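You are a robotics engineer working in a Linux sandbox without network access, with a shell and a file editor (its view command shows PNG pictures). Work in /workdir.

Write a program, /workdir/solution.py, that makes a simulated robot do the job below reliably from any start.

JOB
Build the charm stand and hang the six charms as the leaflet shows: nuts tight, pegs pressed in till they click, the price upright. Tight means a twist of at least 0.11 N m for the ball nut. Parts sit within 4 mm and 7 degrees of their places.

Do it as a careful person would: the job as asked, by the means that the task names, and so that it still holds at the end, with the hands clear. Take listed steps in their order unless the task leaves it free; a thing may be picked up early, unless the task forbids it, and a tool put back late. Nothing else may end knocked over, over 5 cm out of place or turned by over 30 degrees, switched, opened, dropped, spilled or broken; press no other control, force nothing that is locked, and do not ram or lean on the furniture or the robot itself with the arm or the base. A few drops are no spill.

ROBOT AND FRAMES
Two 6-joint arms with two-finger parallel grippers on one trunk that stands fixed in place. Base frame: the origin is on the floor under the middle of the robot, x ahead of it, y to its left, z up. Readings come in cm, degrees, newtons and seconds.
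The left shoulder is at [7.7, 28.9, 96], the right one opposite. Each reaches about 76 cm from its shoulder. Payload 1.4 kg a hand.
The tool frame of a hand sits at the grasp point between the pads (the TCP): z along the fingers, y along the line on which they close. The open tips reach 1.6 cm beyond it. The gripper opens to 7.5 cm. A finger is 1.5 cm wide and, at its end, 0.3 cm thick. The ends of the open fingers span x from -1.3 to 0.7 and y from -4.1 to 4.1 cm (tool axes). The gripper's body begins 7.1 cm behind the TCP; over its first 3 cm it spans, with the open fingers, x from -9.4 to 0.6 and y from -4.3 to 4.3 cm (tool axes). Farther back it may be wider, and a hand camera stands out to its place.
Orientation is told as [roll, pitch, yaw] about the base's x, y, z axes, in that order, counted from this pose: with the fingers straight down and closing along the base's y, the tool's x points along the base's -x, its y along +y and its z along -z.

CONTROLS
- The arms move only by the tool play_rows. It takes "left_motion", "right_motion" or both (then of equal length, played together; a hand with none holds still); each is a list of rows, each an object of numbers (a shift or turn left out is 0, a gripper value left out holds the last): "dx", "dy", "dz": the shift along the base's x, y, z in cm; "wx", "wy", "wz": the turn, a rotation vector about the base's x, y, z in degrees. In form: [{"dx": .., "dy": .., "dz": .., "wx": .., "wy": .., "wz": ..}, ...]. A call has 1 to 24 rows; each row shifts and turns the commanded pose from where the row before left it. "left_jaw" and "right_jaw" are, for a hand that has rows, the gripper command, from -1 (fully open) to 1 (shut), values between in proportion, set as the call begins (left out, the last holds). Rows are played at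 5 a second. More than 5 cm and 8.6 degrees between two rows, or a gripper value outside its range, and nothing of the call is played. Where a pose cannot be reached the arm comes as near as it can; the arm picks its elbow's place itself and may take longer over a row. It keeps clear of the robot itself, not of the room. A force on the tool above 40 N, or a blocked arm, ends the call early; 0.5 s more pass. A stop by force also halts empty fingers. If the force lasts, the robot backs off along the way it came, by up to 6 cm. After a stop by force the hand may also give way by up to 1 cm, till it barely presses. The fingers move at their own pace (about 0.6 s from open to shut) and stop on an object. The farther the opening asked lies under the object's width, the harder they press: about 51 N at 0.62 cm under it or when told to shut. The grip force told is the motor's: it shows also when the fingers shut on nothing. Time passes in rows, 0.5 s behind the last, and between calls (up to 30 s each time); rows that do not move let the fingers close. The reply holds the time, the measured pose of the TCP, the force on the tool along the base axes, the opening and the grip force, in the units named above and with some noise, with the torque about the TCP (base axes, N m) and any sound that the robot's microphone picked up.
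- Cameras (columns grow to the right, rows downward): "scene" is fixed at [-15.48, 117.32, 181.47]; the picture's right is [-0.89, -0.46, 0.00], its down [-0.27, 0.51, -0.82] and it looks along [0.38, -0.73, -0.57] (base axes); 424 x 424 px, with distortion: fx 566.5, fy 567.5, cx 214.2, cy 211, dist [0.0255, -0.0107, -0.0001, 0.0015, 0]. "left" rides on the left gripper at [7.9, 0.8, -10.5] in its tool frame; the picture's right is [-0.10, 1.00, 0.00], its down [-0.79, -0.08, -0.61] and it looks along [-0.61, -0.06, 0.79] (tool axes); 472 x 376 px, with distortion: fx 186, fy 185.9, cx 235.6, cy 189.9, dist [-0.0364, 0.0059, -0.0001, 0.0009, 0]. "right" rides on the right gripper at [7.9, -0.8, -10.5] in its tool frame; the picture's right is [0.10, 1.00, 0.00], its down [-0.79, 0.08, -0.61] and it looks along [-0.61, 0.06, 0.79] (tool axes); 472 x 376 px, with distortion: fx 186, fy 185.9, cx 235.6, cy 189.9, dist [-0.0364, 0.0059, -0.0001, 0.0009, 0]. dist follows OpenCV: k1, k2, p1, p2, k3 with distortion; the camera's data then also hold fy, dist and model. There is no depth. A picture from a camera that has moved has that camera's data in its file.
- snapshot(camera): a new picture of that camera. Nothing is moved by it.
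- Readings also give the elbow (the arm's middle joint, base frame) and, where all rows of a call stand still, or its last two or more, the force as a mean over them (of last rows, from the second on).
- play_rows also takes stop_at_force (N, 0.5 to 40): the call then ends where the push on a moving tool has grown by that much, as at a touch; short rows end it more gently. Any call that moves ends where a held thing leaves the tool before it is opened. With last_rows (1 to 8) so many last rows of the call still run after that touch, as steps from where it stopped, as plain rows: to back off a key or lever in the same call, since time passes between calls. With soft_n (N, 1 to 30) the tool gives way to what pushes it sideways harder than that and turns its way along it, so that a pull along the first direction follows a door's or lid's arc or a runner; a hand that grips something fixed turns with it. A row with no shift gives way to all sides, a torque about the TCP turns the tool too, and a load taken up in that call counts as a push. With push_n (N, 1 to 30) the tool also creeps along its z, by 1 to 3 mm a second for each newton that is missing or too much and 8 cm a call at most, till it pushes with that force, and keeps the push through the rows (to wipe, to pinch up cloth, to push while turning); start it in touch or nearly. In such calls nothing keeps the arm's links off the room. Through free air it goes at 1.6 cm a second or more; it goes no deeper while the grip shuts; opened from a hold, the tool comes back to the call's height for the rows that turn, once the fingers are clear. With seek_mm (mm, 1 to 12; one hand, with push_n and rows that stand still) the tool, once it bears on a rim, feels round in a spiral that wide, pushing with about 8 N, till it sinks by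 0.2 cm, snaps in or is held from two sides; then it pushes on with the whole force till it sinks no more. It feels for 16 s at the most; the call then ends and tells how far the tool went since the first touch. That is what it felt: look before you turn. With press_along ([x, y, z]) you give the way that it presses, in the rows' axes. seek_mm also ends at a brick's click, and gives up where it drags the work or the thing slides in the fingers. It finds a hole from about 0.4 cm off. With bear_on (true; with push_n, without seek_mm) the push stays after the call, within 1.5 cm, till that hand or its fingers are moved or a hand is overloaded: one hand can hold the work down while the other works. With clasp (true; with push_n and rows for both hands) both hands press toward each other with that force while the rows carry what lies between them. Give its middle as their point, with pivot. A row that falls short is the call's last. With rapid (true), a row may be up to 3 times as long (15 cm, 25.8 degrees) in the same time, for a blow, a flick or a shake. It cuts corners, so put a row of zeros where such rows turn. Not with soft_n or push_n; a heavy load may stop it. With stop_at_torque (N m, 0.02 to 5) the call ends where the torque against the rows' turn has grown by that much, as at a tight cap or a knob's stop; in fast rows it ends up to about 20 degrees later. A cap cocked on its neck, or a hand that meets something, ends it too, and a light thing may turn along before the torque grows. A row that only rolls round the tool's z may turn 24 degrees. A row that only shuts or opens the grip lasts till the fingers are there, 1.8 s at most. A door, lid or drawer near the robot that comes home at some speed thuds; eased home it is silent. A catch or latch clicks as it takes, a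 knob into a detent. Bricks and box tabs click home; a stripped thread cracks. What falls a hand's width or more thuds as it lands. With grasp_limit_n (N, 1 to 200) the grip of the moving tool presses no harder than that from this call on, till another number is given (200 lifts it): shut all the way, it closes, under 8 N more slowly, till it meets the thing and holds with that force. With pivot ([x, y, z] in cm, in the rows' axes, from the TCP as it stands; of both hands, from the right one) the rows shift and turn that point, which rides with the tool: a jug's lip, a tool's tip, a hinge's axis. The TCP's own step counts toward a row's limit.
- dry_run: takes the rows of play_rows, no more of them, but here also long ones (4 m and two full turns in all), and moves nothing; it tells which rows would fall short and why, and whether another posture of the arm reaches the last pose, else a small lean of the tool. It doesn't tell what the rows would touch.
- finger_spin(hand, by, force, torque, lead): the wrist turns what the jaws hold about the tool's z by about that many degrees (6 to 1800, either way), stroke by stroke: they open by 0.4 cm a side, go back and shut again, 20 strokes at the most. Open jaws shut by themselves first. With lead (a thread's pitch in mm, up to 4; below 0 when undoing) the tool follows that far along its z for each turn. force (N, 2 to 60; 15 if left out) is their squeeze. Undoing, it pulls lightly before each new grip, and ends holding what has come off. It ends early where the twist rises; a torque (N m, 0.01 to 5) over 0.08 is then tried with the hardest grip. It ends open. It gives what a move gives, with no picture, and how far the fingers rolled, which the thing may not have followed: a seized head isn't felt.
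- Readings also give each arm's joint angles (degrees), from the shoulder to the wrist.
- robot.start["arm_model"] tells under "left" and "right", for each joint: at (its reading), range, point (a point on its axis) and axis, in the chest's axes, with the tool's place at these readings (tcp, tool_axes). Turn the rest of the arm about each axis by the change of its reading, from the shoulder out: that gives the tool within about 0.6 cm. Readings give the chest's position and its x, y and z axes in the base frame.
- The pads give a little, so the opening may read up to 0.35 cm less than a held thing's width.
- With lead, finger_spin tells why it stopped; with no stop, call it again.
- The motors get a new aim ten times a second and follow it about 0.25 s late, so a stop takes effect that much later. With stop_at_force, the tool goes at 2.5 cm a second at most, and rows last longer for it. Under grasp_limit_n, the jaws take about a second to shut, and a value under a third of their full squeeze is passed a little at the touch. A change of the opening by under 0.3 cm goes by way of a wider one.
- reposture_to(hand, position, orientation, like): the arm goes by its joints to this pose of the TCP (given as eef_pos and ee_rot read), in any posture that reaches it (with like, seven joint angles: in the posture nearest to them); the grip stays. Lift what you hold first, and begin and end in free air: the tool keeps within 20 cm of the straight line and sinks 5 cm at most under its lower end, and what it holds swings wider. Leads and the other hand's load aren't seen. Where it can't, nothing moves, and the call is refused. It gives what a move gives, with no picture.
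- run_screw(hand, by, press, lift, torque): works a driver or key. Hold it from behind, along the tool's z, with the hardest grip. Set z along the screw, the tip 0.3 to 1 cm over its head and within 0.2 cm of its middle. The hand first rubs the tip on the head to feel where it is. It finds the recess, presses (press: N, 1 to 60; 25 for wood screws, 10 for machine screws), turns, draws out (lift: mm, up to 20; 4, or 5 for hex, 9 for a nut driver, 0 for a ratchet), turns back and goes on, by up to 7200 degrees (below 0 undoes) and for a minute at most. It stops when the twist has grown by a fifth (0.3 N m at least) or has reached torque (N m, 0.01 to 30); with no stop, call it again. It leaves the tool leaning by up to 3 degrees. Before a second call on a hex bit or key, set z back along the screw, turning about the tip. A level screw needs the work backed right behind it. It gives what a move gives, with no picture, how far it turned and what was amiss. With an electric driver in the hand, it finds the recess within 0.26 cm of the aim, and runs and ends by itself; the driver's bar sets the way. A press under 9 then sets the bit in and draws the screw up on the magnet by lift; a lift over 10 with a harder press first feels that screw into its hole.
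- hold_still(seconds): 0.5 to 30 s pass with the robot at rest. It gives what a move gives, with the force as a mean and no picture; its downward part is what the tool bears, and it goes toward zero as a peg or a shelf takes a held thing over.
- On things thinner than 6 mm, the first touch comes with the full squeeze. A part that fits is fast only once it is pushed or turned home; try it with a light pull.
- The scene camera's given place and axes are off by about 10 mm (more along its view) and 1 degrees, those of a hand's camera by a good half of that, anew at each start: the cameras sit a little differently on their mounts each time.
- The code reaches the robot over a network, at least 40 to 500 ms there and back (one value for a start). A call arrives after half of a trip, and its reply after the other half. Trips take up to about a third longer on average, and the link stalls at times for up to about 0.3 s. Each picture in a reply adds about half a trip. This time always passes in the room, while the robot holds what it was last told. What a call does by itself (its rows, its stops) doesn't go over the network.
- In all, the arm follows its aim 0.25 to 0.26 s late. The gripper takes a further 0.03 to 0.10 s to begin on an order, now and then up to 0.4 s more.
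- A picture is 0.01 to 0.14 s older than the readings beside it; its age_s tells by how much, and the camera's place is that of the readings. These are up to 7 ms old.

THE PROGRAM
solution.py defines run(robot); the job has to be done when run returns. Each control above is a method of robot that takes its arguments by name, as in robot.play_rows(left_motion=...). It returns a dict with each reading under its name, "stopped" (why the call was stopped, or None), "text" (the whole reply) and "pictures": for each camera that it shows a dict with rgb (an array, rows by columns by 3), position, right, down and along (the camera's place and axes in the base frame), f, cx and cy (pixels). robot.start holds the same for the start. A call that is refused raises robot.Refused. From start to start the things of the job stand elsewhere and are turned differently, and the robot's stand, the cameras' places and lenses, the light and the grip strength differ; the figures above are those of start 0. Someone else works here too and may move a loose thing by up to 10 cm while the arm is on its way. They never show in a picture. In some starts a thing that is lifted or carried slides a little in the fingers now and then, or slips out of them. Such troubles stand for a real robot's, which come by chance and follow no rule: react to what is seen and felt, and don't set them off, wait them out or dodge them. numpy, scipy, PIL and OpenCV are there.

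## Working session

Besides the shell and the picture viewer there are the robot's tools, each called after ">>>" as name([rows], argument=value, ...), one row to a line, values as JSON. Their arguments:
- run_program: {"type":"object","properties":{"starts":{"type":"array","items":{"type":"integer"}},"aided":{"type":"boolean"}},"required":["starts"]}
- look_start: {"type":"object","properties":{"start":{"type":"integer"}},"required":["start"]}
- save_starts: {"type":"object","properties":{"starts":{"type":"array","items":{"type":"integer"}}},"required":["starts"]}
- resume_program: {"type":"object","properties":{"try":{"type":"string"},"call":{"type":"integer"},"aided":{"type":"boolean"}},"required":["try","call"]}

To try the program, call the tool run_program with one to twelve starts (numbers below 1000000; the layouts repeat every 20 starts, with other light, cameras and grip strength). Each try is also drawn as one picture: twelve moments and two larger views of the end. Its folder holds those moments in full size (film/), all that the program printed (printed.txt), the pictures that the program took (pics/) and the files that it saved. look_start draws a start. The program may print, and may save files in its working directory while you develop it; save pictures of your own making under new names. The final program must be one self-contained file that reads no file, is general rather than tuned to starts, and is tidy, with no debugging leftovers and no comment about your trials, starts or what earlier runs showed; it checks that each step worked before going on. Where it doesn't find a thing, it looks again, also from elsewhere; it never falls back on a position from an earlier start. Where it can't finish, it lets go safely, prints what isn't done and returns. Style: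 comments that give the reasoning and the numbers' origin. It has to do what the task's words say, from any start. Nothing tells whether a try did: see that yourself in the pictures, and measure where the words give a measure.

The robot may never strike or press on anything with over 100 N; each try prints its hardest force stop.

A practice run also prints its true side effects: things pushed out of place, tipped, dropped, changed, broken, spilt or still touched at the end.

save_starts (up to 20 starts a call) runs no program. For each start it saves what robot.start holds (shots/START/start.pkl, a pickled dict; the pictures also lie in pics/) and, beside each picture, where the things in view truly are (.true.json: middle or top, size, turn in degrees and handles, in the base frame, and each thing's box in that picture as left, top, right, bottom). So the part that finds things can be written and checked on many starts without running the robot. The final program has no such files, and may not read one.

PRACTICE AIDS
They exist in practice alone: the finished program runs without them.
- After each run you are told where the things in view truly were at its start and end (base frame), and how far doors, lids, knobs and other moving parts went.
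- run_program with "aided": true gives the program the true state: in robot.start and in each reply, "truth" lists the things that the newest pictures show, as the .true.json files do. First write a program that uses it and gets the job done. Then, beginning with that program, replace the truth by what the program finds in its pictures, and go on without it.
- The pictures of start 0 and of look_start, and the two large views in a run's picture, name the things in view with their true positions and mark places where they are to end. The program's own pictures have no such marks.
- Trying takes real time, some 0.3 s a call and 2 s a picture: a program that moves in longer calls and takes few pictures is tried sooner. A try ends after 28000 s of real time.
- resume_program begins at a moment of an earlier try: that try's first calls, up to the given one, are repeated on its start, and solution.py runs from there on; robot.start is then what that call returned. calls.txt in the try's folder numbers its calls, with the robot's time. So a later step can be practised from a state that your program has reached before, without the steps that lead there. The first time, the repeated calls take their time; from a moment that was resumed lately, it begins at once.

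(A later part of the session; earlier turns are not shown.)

```bash
cd /workdir && cat src/45_finding.py src/50_arms.py src/55_routes.py
```

```text
# ---------------------------------------------------------------- finding things

LOOSE = ("plinth", "kit rack", "peg rack", "rail", "charm rack", "nut 0", "nut 1")
IN_RACK = np.array([0.03, 0.03, 0.02, 0.4, 0.4, 0.7])


def table_grid(step, x=(14, 80), y=(-72, 48)):
    return np.stack(np.meshgrid(np.arange(*x, step), np.arange(*y, step), [TABLE]), -1).reshape(-1, 3)


class Kit(Scene):
    """The scene, with ways to find the kit in it and to keep up with it."""

    def __init__(self, mounts):
        super().__init__(mounts)
        self.slot_colours = np.zeros((6, 6))

    def clearance(self, points, but=(), things=None):
        """About how far points are from the nearest known thing."""
        least = np.full(len(points), np.inf)
        for thing in things or self.things.values():
            if not any(thing.under(other) for other in but):
                local = apply(inv(thing.pose), points)
                for planes, *_ in thing.shape.solids:
                    least = np.minimum(least, (local @ planes[:, :3].T + planes[:, 3]).max(1))
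        return least

    def colour_at(self, pic, points, material):
        return pic.lookup(apply(inv(self.eyes[pic.hand].pose), points)[None], material)[0]

    def charm_colours(self, pic, rack):
        """How much of each charm's colour shows over each slot of the rack at that pose."""
        spots = np.array([[(x - 0.2, y + dy, z) for dy in (-0.8, -0.4, 0, 0.4, 0.8) for z in (2.2, 2.6, 3.0)]
                          for x, y in CHARM_SLOTS]).reshape(-1, 3)
        return np.array([self.colour_at(pic, apply(rack, spots), M[name]).reshape(6, -1).mean(1) for name in CHARMS])

    def sort_charms(self, pic):
        rack = self["charm rack"]
        self.slot_colours += self.charm_colours(pic, rack.pose)
        for name, slot in zip(CHARMS, linear_sum_assignment(-self.slot_colours)[1]):
            place = pose([*CHARM_SLOTS[slot], RING_HEIGHT[name]])
            if name not in self.things or gap(self[name].local, place)[0] > 2:
                self.put(name, rack, place, IN_RACK * [4, 3, 2, 3, 5, 3])

    def darkness(self, pic, thing, T):
        """How much darker the thing's openings are than the wood round them, were it at T."""
        S = thing.shape.sharp[thing.shape.sharp[:, 14] > 0]
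        Q = apply(inv(self.eyes[pic.hand].pose) @ T, np.stack([S[:, :3] - 0.3 * S[:, 9:12], S[:, :3] + 0.5 * S[:, 9:12]]))
        uv = pic.project(Q)
        light = sample(pic.tint, uv)[..., 2]
        return float((np.clip(light[1] - light[0], -0.4, 0.4) * pic.within(Q, uv).all(0) * S[:, 12]).sum())

    def discover(self, pic, name):
        """Looks all over the table for a thing that isn't known yet."""
        nut = name.startswith("nut")
        thing = Frame(name, self.shapes["nut" if nut else name])
        held = [Frame(part, self.shapes[part.split()[0]], thing, pose(p)) for part, p in RACKS.get(name, {}).items()]
        places = table_grid(0.6 if nut else 1.0)
        material = int(thing.shape.sharp[0, 13])
        coloured = np.max([self.colour_at(pic, places + [dx, 0, 1.5], material) for dx in (0, 3 * (name in RACKS))], 0)
        places = places[coloured > 0.25]
        places = places[self.clearance(places + Z) > 1.0]
        if not len(places):
            return False
        # The kit faces the robot, more or less; only the plinth is alike enough to lie either way round.
        T, rating = self.search(pic, [thing] + held, places, [0] if nut else np.arange(-75, 76, 6))
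        log("   search", name, round(rating, 2), T is not None and T[:2, 3])  #D
        if rating < (0.6 if nut else 0.4):
            return False
        if name == "kit rack":
            board = apply(T, [(7.5, y, z) for y in np.arange(-5, 6) for z in (3.2, 6.2)])
            if self.colour_at(pic, board, M["teal"]).mean() < 0.4:
                return False
        if name == "charm rack" and (self.charm_colours(pic, T).max(1) > 0.1).sum() < 3:
            return False
        thing = self.put(name, None, flat(*T[:2, 3], heading(T)), ON_TABLE * [3, 3, 0, 0, 0, 0 if nut else 2])
        for part in held:
            self.put(part.name, thing, part.local, IN_RACK * ([6, 1, 1, 0, 1, 1] if name == "peg rack" else 1))
        return True


# ---------------------------------------------------------------- moving the arms
# The joints are springs with friction. So all rows are worked out as joint angles: each
# joint is told to go past its aim by as much as it will trail, and a force is asked for by
# winding up each joint by its share.

STIFFNESS = np.array([80.0, 80, 80, 10, 10, 10])  # N m per radian, from the sag under known loads
JERK = np.array([0.07, 0.15, 0.22, 0.3, 0.25, 0.18])  # the scatter of where they stop, as they stick and slip
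# A motor runs ahead of its joint by a share of its windup. The first joint, which carries no
# weight, also stays behind within its gears' play. (Measured against the hand cameras' pictures.)
FLEX = np.array([0.03, 0.085, 0.03, 0.035, 0.14, 0.07])
PLAY = np.array([0.18, 0, 0, 0, 0, 0])
OPEN = 7.5


class Failed(Exception):
    """A step can't go on as it was planned."""


class NoWay(Failed):
    """A move wasn't begun."""


def trailing(hand, q):
    """How far the joints stay behind their command; friction grows with the weight that they carry."""
    elbow, wrist, cross = np.linalg.norm((chain(hand, q)[1][2:5] - arm_base(hand))[:, :2], axis=1) - 2
    return np.array([0.5, 0.38 + 0.012 * elbow + 0.021 * wrist, 1.0, 0.65 + 0.054 * abs(cross - wrist), 0.7, 0.65])


def windup(hand, q, force, at, torque=(0, 0, 0)):
    """The joint angles that make the tool press with a force (N) at a point, and twist (N m)."""
    _, points, axes = chain(hand, q)
    return np.degrees((np.cross(axes, at - points) @ force / 100 + axes @ torque) / STIFFNESS)


def surest_step(J, error):
    """The joints' step that undoes the error best, given that each joint that moves at all adds its scatter."""
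    best = np.inf, None
    for moving in itertools.product((0, 1), repeat=6):
        A = J * moving
        step = np.linalg.solve(A.T @ A + 1e-3 * np.eye(6), -A.T @ error)
        best = min(best, (norm(error + A @ step) ** 2 + norm(A * JERK) ** 2, step), key=lambda pair: pair[0])
    return best[1]


def tool_reading(reply, hand):
    R = Rotation.from_euler("xyz", reply[hand + "_ee_rot"], degrees=True).as_matrix()
    return pose(reply[hand + "_eef_pos"], R @ DOWN)


def camera_reading(picture):
    axes = np.column_stack([picture["right"], picture["down"], picture["along"]])
    return pose(picture["position"], Rotation.from_matrix(axes).as_matrix())


class Arms(Kit):
    """The robot, with the estimate kept up to date by every reply."""

    def __init__(self, robot):
        start = robot.start
        self.mounts = {hand: inv(tool_reading(start, hand)) @ camera_reading(start["pictures"][hand]) for hand in HANDS}
        super().__init__(self.mounts)
        self.robot = robot
        self.motors, self.q, self.width, self.command = {}, {}, {}, {}
        self.opening = dict.fromkeys(HANDS, OPEN)
        self.lag = {hand: np.zeros((2, 6)) for hand in HANDS}  # what trailing() misses, going down and going up
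        self.sounds = ""
        self.pictures = {}
        self.take(start)
        for hand in HANDS:
            self.resync(hand)

    def note(self, hand, T):
        self.motors[hand] = posture(hand, T)
        wound = self.command.setdefault(hand, self.motors[hand]) - self.motors[hand]
        gears = self.motors[hand] - FLEX * np.clip(wound, -2.5, 2.5)
        self.q[hand] = np.clip(self.q.get(hand, gears), gears - PLAY, gears + PLAY)
        self.read(hand, self.q[hand], self.width[hand])

    def take(self, reply):
        for hand in HANDS:
            self.width[hand] = reply[hand + "_gripper_width"]
            self.note(hand, tool_reading(reply, hand))
        self.sounds += "".join(line for line in reply["text"].splitlines() if line.startswith("heard"))

    def resync(self, hand):
        """Rows are steps from a command that isn't told, so this sets it to where the arm is."""
        self.command[hand] = self.motors[hand]
        T = chain(hand, self.motors[hand])[0]
        angles = Rotation.from_matrix(T[:3, :3] @ DOWN).as_euler("xyz", degrees=True)
        try:
            self.take(self.robot.reposture_to(hand=hand, position=T[:3, 3].tolist(), orientation=angles.tolist()))
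        except self.robot.Refused:
            pass

    def play(self, commands, still=2, openings=None, insist=False, **options):
        """Plays a list of commanded postures for each hand, one to a row, and then rows that stand still.

        Returns whether stop_at_torque ended it."""
        rows = {hand: [] for hand in commands}
        for hand, path in commands.items():
            for q in path:
                A, B = chain(hand, self.command[hand])[0], chain(hand, q)[0]
                step = np.concatenate([B[:3, 3] - A[:3, 3], rotvec(B[:3, :3] @ A[:3, :3].T)])
                parts = int(max(norm(step[:3]) / 4.9, norm(step[3:]) / 8.5)) + 1  # the most that a row may take
                rows[hand] += [dict(zip(("dx", "dy", "dz", "wx", "wy", "wz"), (step / parts).tolist()))] * parts
                self.command[hand] = q
        count = max(map(len, rows.values())) + still
        for hand in rows:
            rows[hand] += [{"dx": 0.0}] * (count - len(rows[hand]))
        for hand, opening in (openings or {}).items():
            self.opening[hand] = opening
            options[hand + "_jaw"] = float(np.clip(1 - 2 * opening / OPEN, -1, 1))
        for first in range(0, count, 24):
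            reply = self.robot.play_rows(**{hand + "_motion": rows[hand][first:first + 24] for hand in rows}, **options)
            self.take(reply)
            if reply["stopped"]:
                for hand in rows:
                    self.resync(hand)
                if "torque grew" in reply["stopped"]:
                    return True
                # Friction at full stretch, or a push that was asked for, also counts as a block.
                if "blocked" not in reply["stopped"] or not (insist or count < 5):
                    raise Failed(reply["stopped"])
        return False

    def jaws(self, hand, opening, **options):
        self.play({hand: []}, 2, {hand: min(opening, OPEN)}, **options)

    def ease(self, *hands):
        """Takes the windup out of the joints, so that nothing jumps when the fingers let go."""
        self.play({hand: [self.q[hand] + self.lag[hand].mean(0)] for hand in hands}, 0)

    def push(self, forces, postures=None, rows=4, still=2):
        """Presses with each hand's (force, point), from the postures or else from where the arms stand."""
        commands = {}
        for hand, (force, at) in forces.items():
            q = (postures or self.q)[hand]
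            extra = windup(hand, q + self.joints[hand].offset, force, at)
            extra += np.clip(extra, -1, 1) * trailing(hand, q) + self.lag[hand].mean(0)
            commands[hand] = [self.command[hand] + (q + extra - self.command[hand]) * (i + 1) / rows for i in range(rows)]
        self.play(commands, still, insist=True)

    def aim_at(self, hand, T):
        """The readings at which the tool is truly at T, or at each of many poses."""
        return posture(hand, T @ inv(self.tools[hand].local)) - self.joints[hand].offset

    def bearing(self, hand, q):
        """The windup that carries the hand's load."""
        total = np.zeros(6)
        for thing in self.things.values():
            if thing.under(self.tools[hand]):
                middle = apply(chain(hand, q)[0] @ inv(self.tools[hand].pose) @ thing.pose, thing.shape.solids[0][1])
                total += windup(hand, q, WEIGHT.get(kind_of(thing.name), 0) * Z, middle)
        return total

    def lead(self, hand, way, pace):
        """Commands that take the arm through the postures of way, at up to pace cm a row."""
        way = np.array([self.q[hand], *way])
        lengths = []
        for a, b in zip(way, way[1:]):
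            moves = np.array([jacobian(hand, q) @ (b - a) for q in (a, (a + b) / 2, b)])
            lengths.append(max(np.linalg.norm(moves[:, :3], axis=1).max(), np.linalg.norm(moves[:, 3:], axis=1).max() / 1.6))
        along = np.concatenate([[0], np.cumsum(lengths)])
        # The first and the last row are half as long, or the wrist would swing.
        n = math.ceil(along[-1] / pace) + 1
        stops = np.clip((np.arange(n) + 0.5) / (n - 1 or 0.5), 0, 1) * along[-1]
        path = np.column_stack([np.interp(stops, along, column) for column in way.T])
        commands, turn, side = [], way[0].copy(), np.zeros(6)
        for q in path:
            moving = np.abs(q - turn) > 0.12
            side[moving], turn[moving] = np.sign(q - turn)[moving], q[moving]
            lag = np.select([side < 0, side > 0], self.lag[hand], self.lag[hand].mean(0))
            commands.append(q + side * trailing(hand, q) + lag + self.bearing(hand, q))
        return commands, side

    def learn(self, hand, aim, side, rate):
        """Takes note of what the joints missed their aim by. Near full stretch that says nothing."""
        if self.q[hand][2] > JOINT_MIN[2] + 15:
            miss = np.clip(aim - self.q[hand], -0.6, 0.6) * np.array([side < 0, side > 0])
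            self.lag[hand] = np.clip(self.lag[hand] + rate * miss, -0.45, 0.45)

    def glide(self, ways, pace=3.2, free=True, still=2, **options):
        """Moves each hand along its list of postures. In free air, what it then misses by is learnt."""
        before = dict(self.q)
        leads = {hand: self.lead(hand, way, pace) for hand, way in ways.items()}
        self.play({hand: commands for hand, (commands, _) in leads.items()}, still, **options)
        for hand, (_, side) in leads.items():
            trace(self, hand, ways[hand][-1], len(leads[hand][0]))  #D
            if free and still:
                self.learn(hand, ways[hand][-1], side * (np.abs(self.q[hand] - before[hand]) > 1), 0.12)

    def inch(self, hand, step, brace=0.0):
        """Turns some joints by a little. The others rest midway in their friction, or that share of it to one side."""
        q, side = self.q[hand], np.sign(step)
        lag = np.select([side < 0, side > 0], self.lag[hand], self.lag[hand].mean(0))
        edge = q + lag + self.bearing(hand, q) + np.where(side, side, brace) * trailing(hand, q)
        self.play({hand: [edge + side * np.maximum(side * (self.command[hand] - edge), 0) + step]}, 1)
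        trace(self, hand, q + step, 0)  #D
        if not np.any(brace):
            self.learn(hand, q + step, side, 0.3)

    def straight(self, hand, poses):
        """Postures along the straight lines through the poses."""
        way, A = [], self.tools[hand].pose
        for B in poses:
            distance, angle = gap(A, B)
            n = max(1, math.ceil(distance / 2), math.ceil(angle / 6))
            way += [self.aim_at(hand, between(A, B, (i + 1) / n)) for i in range(n)]
            A = B
        if leeway(np.array(way)).min() < min(leeway(self.q[hand]), 0) - 1:
            raise NoWay("out of reach")
        return way

    def move(self, hand, *poses, pace=1.2, **options):
        self.glide({hand: self.straight(hand, poses)}, pace, **options)

    def picture(self, hand):
        data = self.robot.snapshot(camera=hand)["pictures"][hand]
        # The camera's place is a newer and finer reading than the last reply's.
        self.note(hand, camera_reading(data) @ inv(self.mounts[hand]))
        pic = self.pictures[hand] = Picture(data, hand)
        self.balance(pic)
        return pic
# ---------------------------------------------------------------- keeping clear


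PARKED = {"left": ((30, 22, 104), -10, 25), "right": ((30, -22, 104), 5, 25)}  # TCP, heading and lean


class Obstacles:
    """Bodies, as (shape, pose) pairs, that stand still while others move among them."""

    def __init__(self, bodies):
        self.points = np.vstack([apply(T, shape.skin) for shape, T in bodies])
        planes = [solid[0] @ inv(T) for shape, T in bodies for solid in shape.solids]
        self.firsts = np.cumsum([0] + [len(p) for p in planes[:-1]])
        self.planes = np.vstack(planes)

    def room(self, bodies, enough=1.0):
        """The least distance to other bodies, up to enough."""
        corners = np.vstack([apply(T, shape.corners) for shape, T in bodies])
        outside = self.planes[:, :3] @ corners.T + self.planes[:, 3:]
        least = min(enough, np.maximum.reduceat(outside, self.firsts).min())
        if least <= 0:
            return least
        points = self.points[((self.points > corners.min(0) - least) & (self.points < corners.max(0) + least)).all(1)]
        for shape, T in bodies if len(points) else ():
            local = apply(inv(T), points)
            for planes, middle, radius, _ in shape.solids:
                near = local[np.einsum("ij,ij->i", local - middle, local - middle) < (radius + least) ** 2]
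                if len(near):
                    least = min(least, (planes[:, :3] @ near.T + planes[:, 3:]).max(0).min())
        return least


def bare_box(lo, hi):
    """A solid so large that only its faces matter."""
    return Shape().solid(cuboid(lo, hi), spacing=500)


class Routes(Arms):
    """Moves that keep clear of the things, of the room and of the other arm."""

    def __init__(self, robot):
        super().__init__(robot)
        self.forearm = Shape().solid(cuboid((-3, -3.2, -3.5), (FORE, 3.2, 5)), spacing=2.5)
        self.wrist = Shape().solid(cuboid((-3.3, -3.3, -10), (9, 3.3, 3.3)), spacing=2.0)
        self.fixed = [(bare_box((20, -150, 0), (150, 150, TABLE)), np.eye(4)),
                      (bare_box((-50, -150, 0), (150, -51, 200)), np.eye(4))]

    def gripper(self, hand, T, width):
        fingers = [(finger.shape, T @ pose(s * width / 2 * Y)) for s, finger in zip((1, -1), self.fingers[hand])]
        return [(self.tools[hand].shape, T)] + fingers

    def arm(self, hand, q, width):
        """The bodies from the forearm to the fingers at the readings q."""
        T, points, axes = chain(hand, q + self.joints[hand].offset)
        along, up = unit(points[3] - points[2]), unit(points[3] - points[4])
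        return [(self.forearm, pose(points[2], np.column_stack([along, axes[2], np.cross(along, axes[2])]))),
                (self.wrist, pose(points[3], np.column_stack([np.cross(axes[2], up), axes[2], up]))),
                *self.gripper(hand, T @ self.tools[hand].local, width)]

    def load(self, hand):
        return [thing for thing in self.things.values() if thing.under(self.tools[hand])]

    def obstacles(self, hands, but=()):
        """Everything but these hands, what they carry and the things but."""
        moving = [self.tools[hand] for hand in hands] + list(but)
        bodies = [(thing.shape, thing.pose) for thing in self.things.values() if not any(map(thing.under, moving))]
        for hand in set(HANDS) - set(hands):
            bodies += self.arm(hand, self.q[hand], self.width[hand])
        return Obstacles(self.fixed + bodies)

    def route(self, hand, goal, width):
        """The shortest free way to a posture, over a few places above and behind its two ends."""
        obstacles = self.obstacles([hand])
        load = [(thing.shape, inv(self.tools[hand].pose) @ thing.pose) for thing in self.load(hand)]

        def room(q, enough):
            bodies = self.arm(hand, q, width)
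            return obstacles.room(bodies + [(shape, bodies[2][1] @ T) for shape, T in load], enough)

        def length(a, b):
            """About how far the fastest part of the hand goes."""
            move = jacobian(hand, (a + b) / 2) @ (b - a)
            return norm(move[:3]) + 0.25 * norm(move[3:]) + 0.1 * norm(b - a) + 1e-3

        def free(a, b):
            # The arm strays by up to a cm on the way. Next to the ends, less than that has to do.
            total, done = length(a, b), 0.0
            first, last = room(a, 2.0), room(b, 2.0)
            while done < total:
                spare = room(a + (b - a) * done / total, 6.0) - min(1.7, first - 0.25 + 0.1 * done, last - 0.25 + 0.1 * (total - done))
                if spare < 0:
                    return False
                done += max(spare, 1.0)
            return True

        nodes = [self.q[hand], goal]
        if free(*nodes):
            return [goal]
        for q in nodes[:2] + [(nodes[0] + goal) / 2]:
            T = self.arm(hand, q, width)[2][1]
            home = unit((arm_base(hand) - T[:3, 3]) * [1, 1, 0])
            for shift in [back + up * Z for back in (0 * Z, -5 * T[:3, 2], 9 * home, 18 * home) for up in (0, 4, 9, 17)][1:]:
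                nodes.append(self.aim_at(hand, shifted(T, shift)))
        nodes += list(self.random.uniform([-10, -20, 70, 0, 60, -90], [40, 30, 120, 70, 120, 90], (12, 6)))
        nodes = nodes[:2] + [q for q in nodes[2:] if leeway(q) > 0 and room(q, 2.0) > 0.5]
        costs = np.zeros((len(nodes), len(nodes)))
        for i, j in itertools.combinations(range(len(nodes)), 2):
            costs[i, j] = costs[j, i] = length(nodes[i], nodes[j]) + 3
        checked = set()
        for _ in range(400):
            towards = dijkstra(costs, indices=1, return_predecessors=True)[1]
            if towards[0] < 0:
                break
            way = [0]
            while way[-1] != 1:
                way.append(towards[way[-1]])
            for i, j in zip(way, way[1:]):
                if (i, j) not in checked and not free(nodes[i], nodes[j]):
                    costs[i, j] = costs[j, i] = 0
                    break
                checked.add((i, j))
            else:
                return [nodes[i] for i in way[1:]]
        raise NoWay("no free way")

    def park(self, hand):
        self.travel(hand, tool(*PARKED[hand]))

    def travel(self, hand, T, opening=None):
        """Takes a hand to T through free air; an empty hand that is in the way there makes room."""
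        goal, other = self.aim_at(hand, T), OTHER[hand]
        if leeway(goal) < 0:
            raise NoWay("out of reach")
        idle = not self.load(other) and gap(self.tools[other].pose, tool(*PARKED[other]))[0] > 5
        if idle and Obstacles(self.arm(other, self.q[other], OPEN)).room(self.arm(hand, goal, OPEN), 3) < 3:
            self.park(other)
        way = self.route(hand, goal, max(self.width[hand], opening or 0))
        self.glide({hand: way}, openings={hand: opening} if opening else None)
```

```bash
cd /workdir && cat src/60_grips.py src/65_looking.py src/70_handling.py
```

```text
# ---------------------------------------------------------------- choosing grips
# The stand is near the end of the arms' reach, so a grip that lifts a part often can't fit
# it. All grips are tried at both ends, and where none does for both, the part changes hands.

Grip = namedtuple("Grip", "pose width cost")               # the tool's pose in the part's frame
Hold = namedtuple("Hold", "cost hand grip turn approach")  # a grip on the part, turned in itself
GAP = 2.0    # the fingers come and go this much wider than the part
APPROACH = 4.0
LIFT = 3.5 * Z  # frees every part from its rack


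def grips_at(point, axis, width, cost=0.0, depths=(0.0,)):
    """All grips that close along an axis, with the point that far beyond the middle of the pads."""
    for y, z, depth in itertools.product((axis, -axis), circle(axis, 36)[0], depths):
        R = np.column_stack([np.cross(y, z), y, z])
        yield Grip(pose(point - R @ [-0.35 + 0.45 * depth, 0, depth], R), width, cost + 0.5 * depth)


def spins(axis, count):
    return np.array([pose(R=rot(axis * 360 * i / count)) for i in range(count)])


# Where each kind of part may be held: point, closing axis, width, cost and depths. From the front the
# header is held by its upper rear and lower front edge, so that the lower finger slopes up over the pegs.
GRIP_PLACES = {
    "post": [((0, 0, z), Y, 1.8, cost, (0.0, 0.8)) for z, cost in ((4, 0), (5.5, 0), (7.5, 0.2), (11.7, 0.6))],
    "rail": [((0, y, 1.6), X, 1.8, abs(y) / 8, (0.6,)) for y in (0, 3.5, -3.5)]
    + [((0, y, 1.2), Z, RAIL_HEIGHT, abs(y) / 4) for y in (0, 2, -2)],
    "nut": [((0, 0, 1.3), Y, 2.6, 0, (1.1,))],
    "price": [((0, 0, 3.6), Y, 6.0, 0.5, (0.3,)), ((0, 0, 3.8), X, 0.5, 0, (0.6,))]
    + [((0, y, 3.4), X, 0.5, 0.5, (0.6,)) for y in (2, -2)],
    "header": [((0, y, 3.3), X, 1.0, abs(y) / 5, (0.4,)) for y in (0, 4.6, -4.6)]
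    + [((0, y, HEADER_HEIGHT / 2), rot(20 * Y) @ Z, 4.57, abs(y) / 5, (0.7,)) for y in (0, 1.5, -1.5)],
    "peg": [((-4.3, 0, 0), Y, 1.4, 0, (0.95,))],
    "charm": [((0, 0, 0), Y, 2 * RING, 0, (0.6,)), ((0, 0, -3.5), X, 0.8, 1, (0.6,))],
}
# The turns that leave a part looking the same.
SYMMETRY = {"post": spins(Z, 4), "rail": spins(Z, 1), "nut": spins(Z, 24), "price": spins(Z, 1),
            "header": spins(Z, 1), "peg": spins(X, 24), "charm": spins(Z, 2)}


def strain(spare):
    """The cost of a posture that is that near to the end of a joint's range."""
    return np.maximum(1 - spare / 25, 0) ** 2 * 3


def cheapest(starts, ends):
    """The best pair of holds with the same hand and grip, or None."""
    pairs = [(a, b) for a in starts for b in ends if a.hand == b.hand and a.grip is b.grip]
    return min(pairs, key=lambda pair: pair[0].cost + pair[1].cost, default=None)


class Grips(Routes):
    """Finds the grips that reach, and the chain of them from where a part is to where it goes."""

    def __init__(self, robot):
        super().__init__(robot)
        self.known_grips = {}
        self.spots = np.zeros((0, 3))  # places on the table that are known to be free

    def grips(self, name):
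        """The grips in which nothing but the pads touches the part."""
        shape = self[name].shape
        if shape not in self.known_grips:
            part = Obstacles([(shape, np.eye(4))])
            self.known_grips[shape] = [
                grip for place in GRIP_PLACES[kind_of(name)] for grip in grips_at(*place)
                if part.room(self.gripper("left", grip.pose, grip.width + 0.5)) > 0.12
                and part.room(self.gripper("left", grip.pose, 0)[:1]) > 0.7]
        return self.known_grips[shape]

    def holds(self, name, place, out, grips=None, hands=HANDS, dislike=None, slack=GAP):
        """The ways to hold a part at a place and all along the shift out, the cheapest first.

        There has to be room for the fingers to open by slack."""
        grips = grips or self.grips(name)
        turns = SYMMETRY[kind_of(name)]
        others = self.obstacles(HANDS, [self[name]])
        part = Obstacles([(self[name].shape, place)])
        poses = (place @ turns)[None] @ np.array([grip.pose for grip in grips])[:, None]
        corners = np.vstack([apply(T, shape.corners) for shape, T in self.gripper("left", np.eye(4), 3)])
        above = (poses[..., 2, :3] @ corners.T).min(-1) + poses[..., 2, 3] > TABLE
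        found = []
        for hand in hands:
            spare = np.minimum(leeway(self.aim_at(hand, poses)), leeway(self.aim_at(hand, pose(out) @ poses)))
            costs = strain(spare) + (dislike(hand, poses) if dislike else 0)
            costs[(spare < 5) | ~above] = np.inf
            for grip, row, cost in zip(grips, poses, costs):
                for i in np.argsort(cost)[:min(np.isfinite(cost).sum(), 4)]:
                    room, approach = self.way_in(hand, row[i], grip.width, slack, out, others, part)
                    if room > 0.2:
                        found.append(Hold(cost[i] + grip.cost + 4 * (1 - room) ** 2, hand, grip, turns[i], approach))
                        break
        return sorted(found, key=lambda hold: hold.cost)

    def way_in(self, hand, T, width, slack, out, others, part):
        """The room that the open hand has at T, and the best shift by which to come and go."""
        opening = min(width + slack, OPEN)
        room = others.room(self.arm(hand, self.aim_at(hand, T), opening))
        if room > 0.2:
            room = min(room, others.room(self.gripper(hand, shifted(T, out), width)))
        if room > 0.2:
            for approach in (-T[:3, 2], unit(unit(out) - T[:3, 2]), unit(out)):
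                approach = APPROACH * unit(approach - (approach @ T[:3, 1]) * T[:3, 1])
                steps = [self.gripper(hand, shifted(T, share * approach), opening) for share in (0.4, 1)]
                if norm(approach) > 1 and leeway(self.aim_at(hand, shifted(T, approach))) > 3 and all(
                        others.room(step) > room - 0.1 and part.room(step) > 0.2 * slack for step in steps):
                    return room, approach
        return 0, None

    def meeting(self, name, giver, given, taken):
        """Where in the air the other hand can take the part over with the grip taken, or None."""
        taker = OTHER[giver]

        def there_and_back(hand, grip):
            return [self.gripper(hand, grip.pose @ pose(-back * Z), min(grip.width + GAP, OPEN)) for back in (0, 1.5, APPROACH)]

        for hand, still, other in ((giver, given, taken), (taker, taken, given)):
            holding = Obstacles(self.gripper(hand, still.pose, still.width))
            part = Obstacles([(self[name].shape, np.eye(4))])
            if any(holding.room(step) < 0.6 or part.room(step) < 0.4 for step in there_and_back(OTHER[hand], other)):
                return None
        places = np.tile(np.eye(4), (2500, 1, 1))
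        places[:, :3, :3] = Rotation.random(len(places), random_state=self.random).as_matrix()
        places[:, :3, 3] = self.random.uniform([34, -12, 86], [52, 12, 108], (len(places), 3))
        places = places @ pose(-given.pose[:3, 3])
        postures = [self.aim_at(hand, places @ grip.pose @ pose(-back * Z))
                    for back in (0, APPROACH) for hand, grip in ((giver, given), (taker, taken))]
        spare = np.min([leeway(q) for q in postures], 0)
        others = self.obstacles(HANDS, [self[name]])
        for i in np.argsort(-spare)[:min((spare > 8).sum(), 12)]:
            arms = self.arm(giver, postures[0][i], given.width), self.arm(taker, postures[1][i], OPEN)
            if others.room([*arms[0], *arms[1], (self[name].shape, places[i])], 3) > 2.5 and all(
                    Obstacles(a[:2]).room(b, 3) > 2.5 for a, b in (arms, arms[::-1])):
                return places[i]
        return None

    def passes(self, name, starts, ends, most=3000):
        """The cheapest start, and a grip and place at which the other hand takes over for one of the ends."""
        pairs = sorted(((a, b) for a in starts for b in ends if a.hand != b.hand), key=lambda p: p[0].cost + p[1].cost)
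        turns = SYMMETRY[kind_of(name)]
        for start, end in pairs[:most]:
            for turn in turns[::math.ceil(len(turns) / 4)]:
                taken = end.grip._replace(pose=turn @ end.grip.pose)
                place = self.meeting(name, start.hand, start.grip, taken)
                if place is not None:
                    return start, taken, place
        return None

    def relay(self, name, starts, ends):
        """A start, and a hold and a place at which it can be set down and taken up again for one of the ends."""
        best = np.inf, None
        for spot in self.spots[self.clearance(self.spots + Z, [self[name]]) > 4]:
            place = pose(spot)
            pairs = [cheapest(holds, self.holds(name, place, LIFT, list({id(h.grip): h.grip for h in holds}.values())))
                     for holds in (starts, ends)]
            if all(pairs):
                cost = sum(hold.cost for pair in pairs for hold in pair)
                best = min(best, (cost, (*pairs[0], place)), key=lambda pair: pair[0])
        return best[1]

    def chain_of(self, name, starts, ends):
        """The hold to begin with, and the first change of grip after it with its place, if one is needed."""
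        direct = cheapest(starts, ends)
        if direct:
            return direct[0], None, None
        # A nut is too small for four fingers.
        found = (self.relay if kind_of(name) == "nut" else self.passes)(name, starts, ends)
        if found:
            return found
        # There and back again, by way of any grip from which an end can be taken.
        for i in self.random.permutation(len(self.grips(name)))[:120]:
            for hand in {OTHER[end.hand] for end in ends[:6]}:
                middle = [Hold(0, hand, self.grips(name)[i], None, None)]
                found = self.passes(name, starts, middle, 4)
                if found and self.passes(name, middle, ends, 4):
                    return found
        raise Failed("no way to hold it")
# ---------------------------------------------------------------- looking round

# Where the hands look from, as TCP, heading and lean: first from over the table's near
# edge, then to the sides and down behind the racks.
VIEWS = [("left", *PARKED["left"]), ("right", *PARKED["right"]),
         ("right", (32, -33, 104), -25, 18), ("left", (37, 30, 102), 5, 14),
         ("right", (36, -14, 100), 5, 16), ("left", (52, 24, 103), -5, 30), ("left", (36, 8, 102), -35, 16),
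         ("right", (48, -28, 102), 0, 25), ("left", (60, 30, 100), -15, 35)]


class Looking(Grips):
    """Finds the kit and keeps up with it."""

    def __init__(self, robot):
        super().__init__(robot)
        self.seated = set()

    def accord(self, thing):
        """How well the last picture bore out a thing and what it carries; None if it showed too little."""
        family = self.family(thing)
        seen = sum(part.seen for part in family)
        return sum(part.seen * part.agreement for part in family) / seen if seen >= 8 * len(family) ** 0.5 else None

    def strayed(self, pic, thing):
        """The new pose of a loose thing that the picture shows elsewhere, or None."""
        family, (x, y) = self.family(thing), thing.pose[:2, 3]
        nut = kind_of(thing.name) == "nut"
        places = table_grid(0.6 if nut else 1.0, (x - 12, x + 12), (y - 12, y + 12))
        places = places[self.clearance(places + Z, [thing]) > 1.0]
        headings = [0] if nut else heading(thing.pose) + np.arange(-18, 19, 6)
        T, rating = self.search(pic, [thing] + [part for part in family if part is not thing], places, headings)
        log("   strayed?", thing.name, self.accord(thing), rating, T is not None and gap(T, thing.pose))  #D
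        if rating > (0.65 if nut else 0.45) and gap(T, thing.pose)[0] > 0.7:
            return flat(*T[:2, 3], heading(T))
        return None

    def follow(self, pic):
        """Corrects the estimate by a picture; things that have been moved are found again first."""
        things, before = list(self.things.values()), self.state()
        self.fit(pic, things)
        doubted = [t for t in things if t.parent is None and self.accord(t) is not None and self.accord(t) < 0.35]
        for thing in doubted:
            T, was, after = self.strayed(pic, thing), self.accord(thing), self.state()
            if T is not None:
                self.restore(before)
                self.put(thing.name, None, T, ON_TABLE)
                moved = self.state()
                self.fit(pic, things)
                if (self.accord(thing) or 0) > max(0.5, was + 0.25):
                    log("   MOVED", thing.name, T[:2, 3], self.accord(thing))  #D
                    before = moved
                else:
                    self.restore(after)

    def look(self, hand, wanted=()):
        """Takes a picture, searches it for the wanted things and corrects the estimate by it."""
        pic = self.picture(hand)
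        if hand not in self.seated and self.width[hand] > 7 and self.seat(pic):
            self.seated.add(hand)
        loose = [self[name] for name in LOOSE if name in self.things]
        if loose and self.uncertainty(loose[0], self.eyes[hand])[3:].max() > 2:
            self.aim(pic, list(self.things.values()))
        for name in wanted:
            self.discover(pic, name)
        # Pictures from nearly the same place share their errors, so some doubt has to come back.
        for thing in self.things.values():
            self.cov[thing.rows, thing.rows] += self.surprise(thing) * 0.03 ** 2
        dump(self, pic)  #D
        self.follow(pic)
        show(self, pic)  #D
        return pic

    def glance(self):
        for hand in HANDS:
            self.look(hand)

    def doubt_after(self, hand, T, thing, other, points):
        """How unsure the thing's points would be against other after a look with the tool at T."""
        joints, pic = self.joints[hand], self.pictures[hand]
        things = [t for t in self.things.values() if t.under(self.root(thing)) or t.under(self.root(other))]
        joints.read(self.aim_at(hand, T))
        marks = self.marks(pic, things)
        cov = self.cov.copy()
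        cov[self.tools[hand].rows, self.tools[hand].rows] += np.diag(SLACK ** 2)
        if len(marks):
            _, _, depth, _, J = self.linearise(pic, things, marks)
            owner = marks[:, 12].astype(int)
            weight = 1 / ((0.3 ** 2 + (0.02 * pic.f[0] / depth) ** 2) * (1 + np.bincount(owner)[owner] / 30))
            cov = np.linalg.solve(np.eye(len(cov)) + cov @ (J.T * weight) @ J, cov)
        joints.read(self.q[hand])
        J = np.vstack([(carry(pose(-np.asarray(point))) @ self.relative(other, thing))[:3] for point in points])
        return math.sqrt(np.trace(J @ cov @ J.T) / len(points))

    def watch(self, hand, thing, other, points):
        """Takes a hand to where its camera tells most about the thing's points against other."""
        spots = apply(thing.pose, points)
        poses = []
        for yaw, lean, distance, aside, below in self.random.uniform([-80, 0, 14, -0.7, 0.1], [80, 75, 45, 0.7, 0.7], (1500, 5)):
            # The gripper fills the other half of the picture.
            eye = tool((0, 0, 0), yaw, lean) @ self.mounts[hand]
            eye[:3, 3] = spots.mean(0) - distance * eye[:3, :3] @ unit([aside, -below, 1])
            poses.append(eye @ inv(self.mounts[hand]))
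        poses = np.array(poses)
        postures = self.aim_at(hand, poses)
        obstacles = self.obstacles([hand])
        free = (T for T, q in zip(poses, postures) if leeway(q) > 6 and obstacles.room(self.arm(hand, q, OPEN), 4) > 3.5)
        ranked = sorted(itertools.islice(free, 40), key=lambda T: self.doubt_after(hand, T, thing, other, points))
        for T in ranked[:3]:
            try:
                return self.travel(hand, T, OPEN)
            except NoWay:
                pass

    def survey(self):
        """Looks from one place after another until each loose thing has been found and seen again."""
        proof = dict.fromkeys(LOOSE, 0)
        self.glide({hand: [self.aim_at(hand, tool(*PARKED[hand]))] for hand in HANDS})
        for i, (hand, *view) in enumerate(VIEWS * 2):
            if i > 1:
                self.travel(hand, tool(*view))
            pic = self.look(hand, [name for name in LOOSE if name not in self.things])
            for name in [name for name in LOOSE if name in self.things and self[name].seen > 8]:
                proof[name] += 1 if self[name].agreement > 0.5 else -1 if self[name].agreement < 0.25 else 0
                if proof[name] < 1 and self[name].agreement < 0.25:
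                    self.forget(name)
                    proof[name] = 0
            if "charm rack" in self.things:
                self.sort_charms(pic)
            if i > 2 and min(proof.values()) > 1:
                break
        log("survey", i, proof)  #D
        missing = [name for name in LOOSE if name not in self.things]
        if missing:
            raise Failed("not found: " + ", ".join(missing))
        # The leaflet leans back from 6 cm or more behind the plinth's middle.
        self.fixed.append((bare_box((0, -17, 0), (3, 17, 25)), self["plinth"].pose @ pose(6.5 * X, rot(15 * Y))))
        self.spots = apply(self["rail"].pose, np.outer(np.arange(-14, 15, 4), Y))
# ---------------------------------------------------------------- taking and passing parts

# The posts are a loose fit. Each is apt to lean sideways, lean back and rise by about this much.
WOBBLE = np.array([[0, 0, 0, 1.2, 0, 0], [0, 0, 0, 0, 2.0, 0], [0, 0, 0.15, 0, 0, 0]])
SEATED = np.array([0.03, 0.03, 0.05, 0.4, 0.4, 0.7])  # how exactly a part lies in its seat


class Handling(Looking):
    """Picks parts up and passes them from hand to hand."""

    def __init__(self, robot):
        super().__init__(robot)
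        self.homes = {}  # the parts that are on the stand, and the poses that they should have there
        self.held = {}   # each hand's width round its part

    def holder(self, name):
        return next((hand for hand in HANDS if self[name].parent is self.tools[hand]), None)

    def jostle(self, thing, by):
        """Allows for a thing's having been pushed by about that much, with all that it stands on."""
        root = self.root(thing)
        if root.name in LOOSE:
            self.doubt(root, ON_TABLE * by)
        if root.name == "plinth" and thing is not root:
            self.sway(min(by / 0.45, 0.9))

    def sway(self, share):
        """Renews that share of the doubt about how the posts stand. Each takes its end of the rail along."""
        frame = [self[name] for name in self.homes if kind_of(name) in ("post", "rail")]
        for part in frame:
            self.fade(part, self.homes[part.name], math.sqrt(1 - share ** 2))
            self.doubt(part, SEATED * share)
        for post in [part for part in frame if part.name != "rail"]:
            for wobble in WOBBLE * share:
                mode = np.zeros(len(self.cov))
                mode[post.rows] = wobble
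                if "rail" in self.homes:
                    top = (carry(pose(-POST * Z)) @ wobble)[:3]
                    turn = np.degrees(np.cross(np.sign(post.local[1, 3]) * Y, top)) / (2 * POST_Y)
                    mode[self["rail"].rows] = [*top / 2, *turn + wobble[4] / 2 * Y]
                self.cov += np.outer(mode, mode)

    def settle(self, hand, T, within, tries=3, point=(0, 0, 0)):
        """Goes to T, and again while the tool's point comes to rest too far off."""
        for _ in range(tries):
            self.move(hand, T)
            if norm(apply(self.tools[hand].pose, point) - apply(T, point)) < within:
                return

    def clasp(self, name, hand, grip):
        """Shuts the fingers on a part, which then rides on this hand."""
        self.jaws(hand, 0, grasp_limit_n=200)
        log("  clasp", name, hand, self.width[hand], "of", grip.width)  #D
        self.jostle(self[name], 0.2)
        if not grip.width - 0.5 < self.width[hand] < grip.width + 0.5 or self.width[hand] < 0.12:
            raise Failed("the fingers missed it")
        self.held[hand] = self.width[hand]
        # The pads have squared the part and brought it to their middle.
        G = inv(self[name].pose) @ self.tools[hand].pose
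        axis = grip.pose[:3, 1]
        G = turned(G, np.degrees(np.cross(G[:3, 1], axis)), G[:3, 3])
        G = shifted(G, axis * (axis @ (grip.pose[:3, 3] - G[:3, 3])))
        self.put(name, self.tools[hand], inv(G), np.zeros(6))
        self.loosen(name, 1)

    def loosen(self, name, by):
        """Allows for a held part's having slid or swivelled between the pads."""
        thing = self[name]
        A = carry(inv(thing.local)) * IN_FINGERS * by
        self.cov[thing.rows, thing.rows] += A @ A.T

    def reach_in(self, name, hand, grip, approach):
        """Brings the open hand round a part, by way of a look from the shift approach."""
        def target():
            return self[name].pose @ grip.pose

        def check():
            before = target()
            self.look(hand)
            if gap(before, target())[0] > 1.5:
                raise Failed("it has been moved")

        self.travel(hand, shifted(target(), approach), grip.width + GAP)
        check()
        self.move(hand, shifted(target(), 0.5 * approach))
        check()
        self.settle(hand, target(), 0.3)
        log("  at grip", (inv(target()) @ self.tools[hand].pose)[:3, 3], rotvec(inv(target()) @ self.tools[hand].pose))  #D

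    def pick(self, name, hold):
        hand, grip = hold.hand, hold.grip._replace(pose=hold.turn @ hold.grip.pose)
        self.reach_in(name, hand, grip, hold.approach)
        self.clasp(name, hand, grip)
        self.move(hand, shifted(self.tools[hand].pose, LIFT))
        self.look(hand)

    def hand_over(self, name, grip, place):
        giver = self.holder(name)
        taker = OTHER[giver]
        self.travel(giver, place @ inv(self[name].local))
        self.reach_in(name, taker, grip, -APPROACH * (place @ grip.pose)[:3, 2])
        self.clasp(name, taker, grip)
        self.jaws(giver, self.width[giver] + GAP)
        self.move(giver, self.tools[giver].pose @ pose(-APPROACH * Z))
        self.look(taker)
        self.park(giver)

    def set_down(self, name, hold, place):
        hand = hold.hand

        def above(height):
            return shifted(place @ hold.turn, height * Z) @ inv(self[name].local)

        self.travel(hand, above(2.0))
        self.look(hand)
        self.settle(hand, above(0.5), 0.2)
        self.move(hand, above(-0.2), pace=0.4, free=False)
        self.ease(hand)
        self.jaws(hand, self.width[hand] + GAP)
        self.put(name, None, flat(*self[name].pose[:2, 3], 0), [0.3, 0.3, 0, 0, 0, 0])
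        self.move(hand, shifted(self.tools[hand].pose, hold.approach))
        self.look(hand)
        self.park(hand)
```

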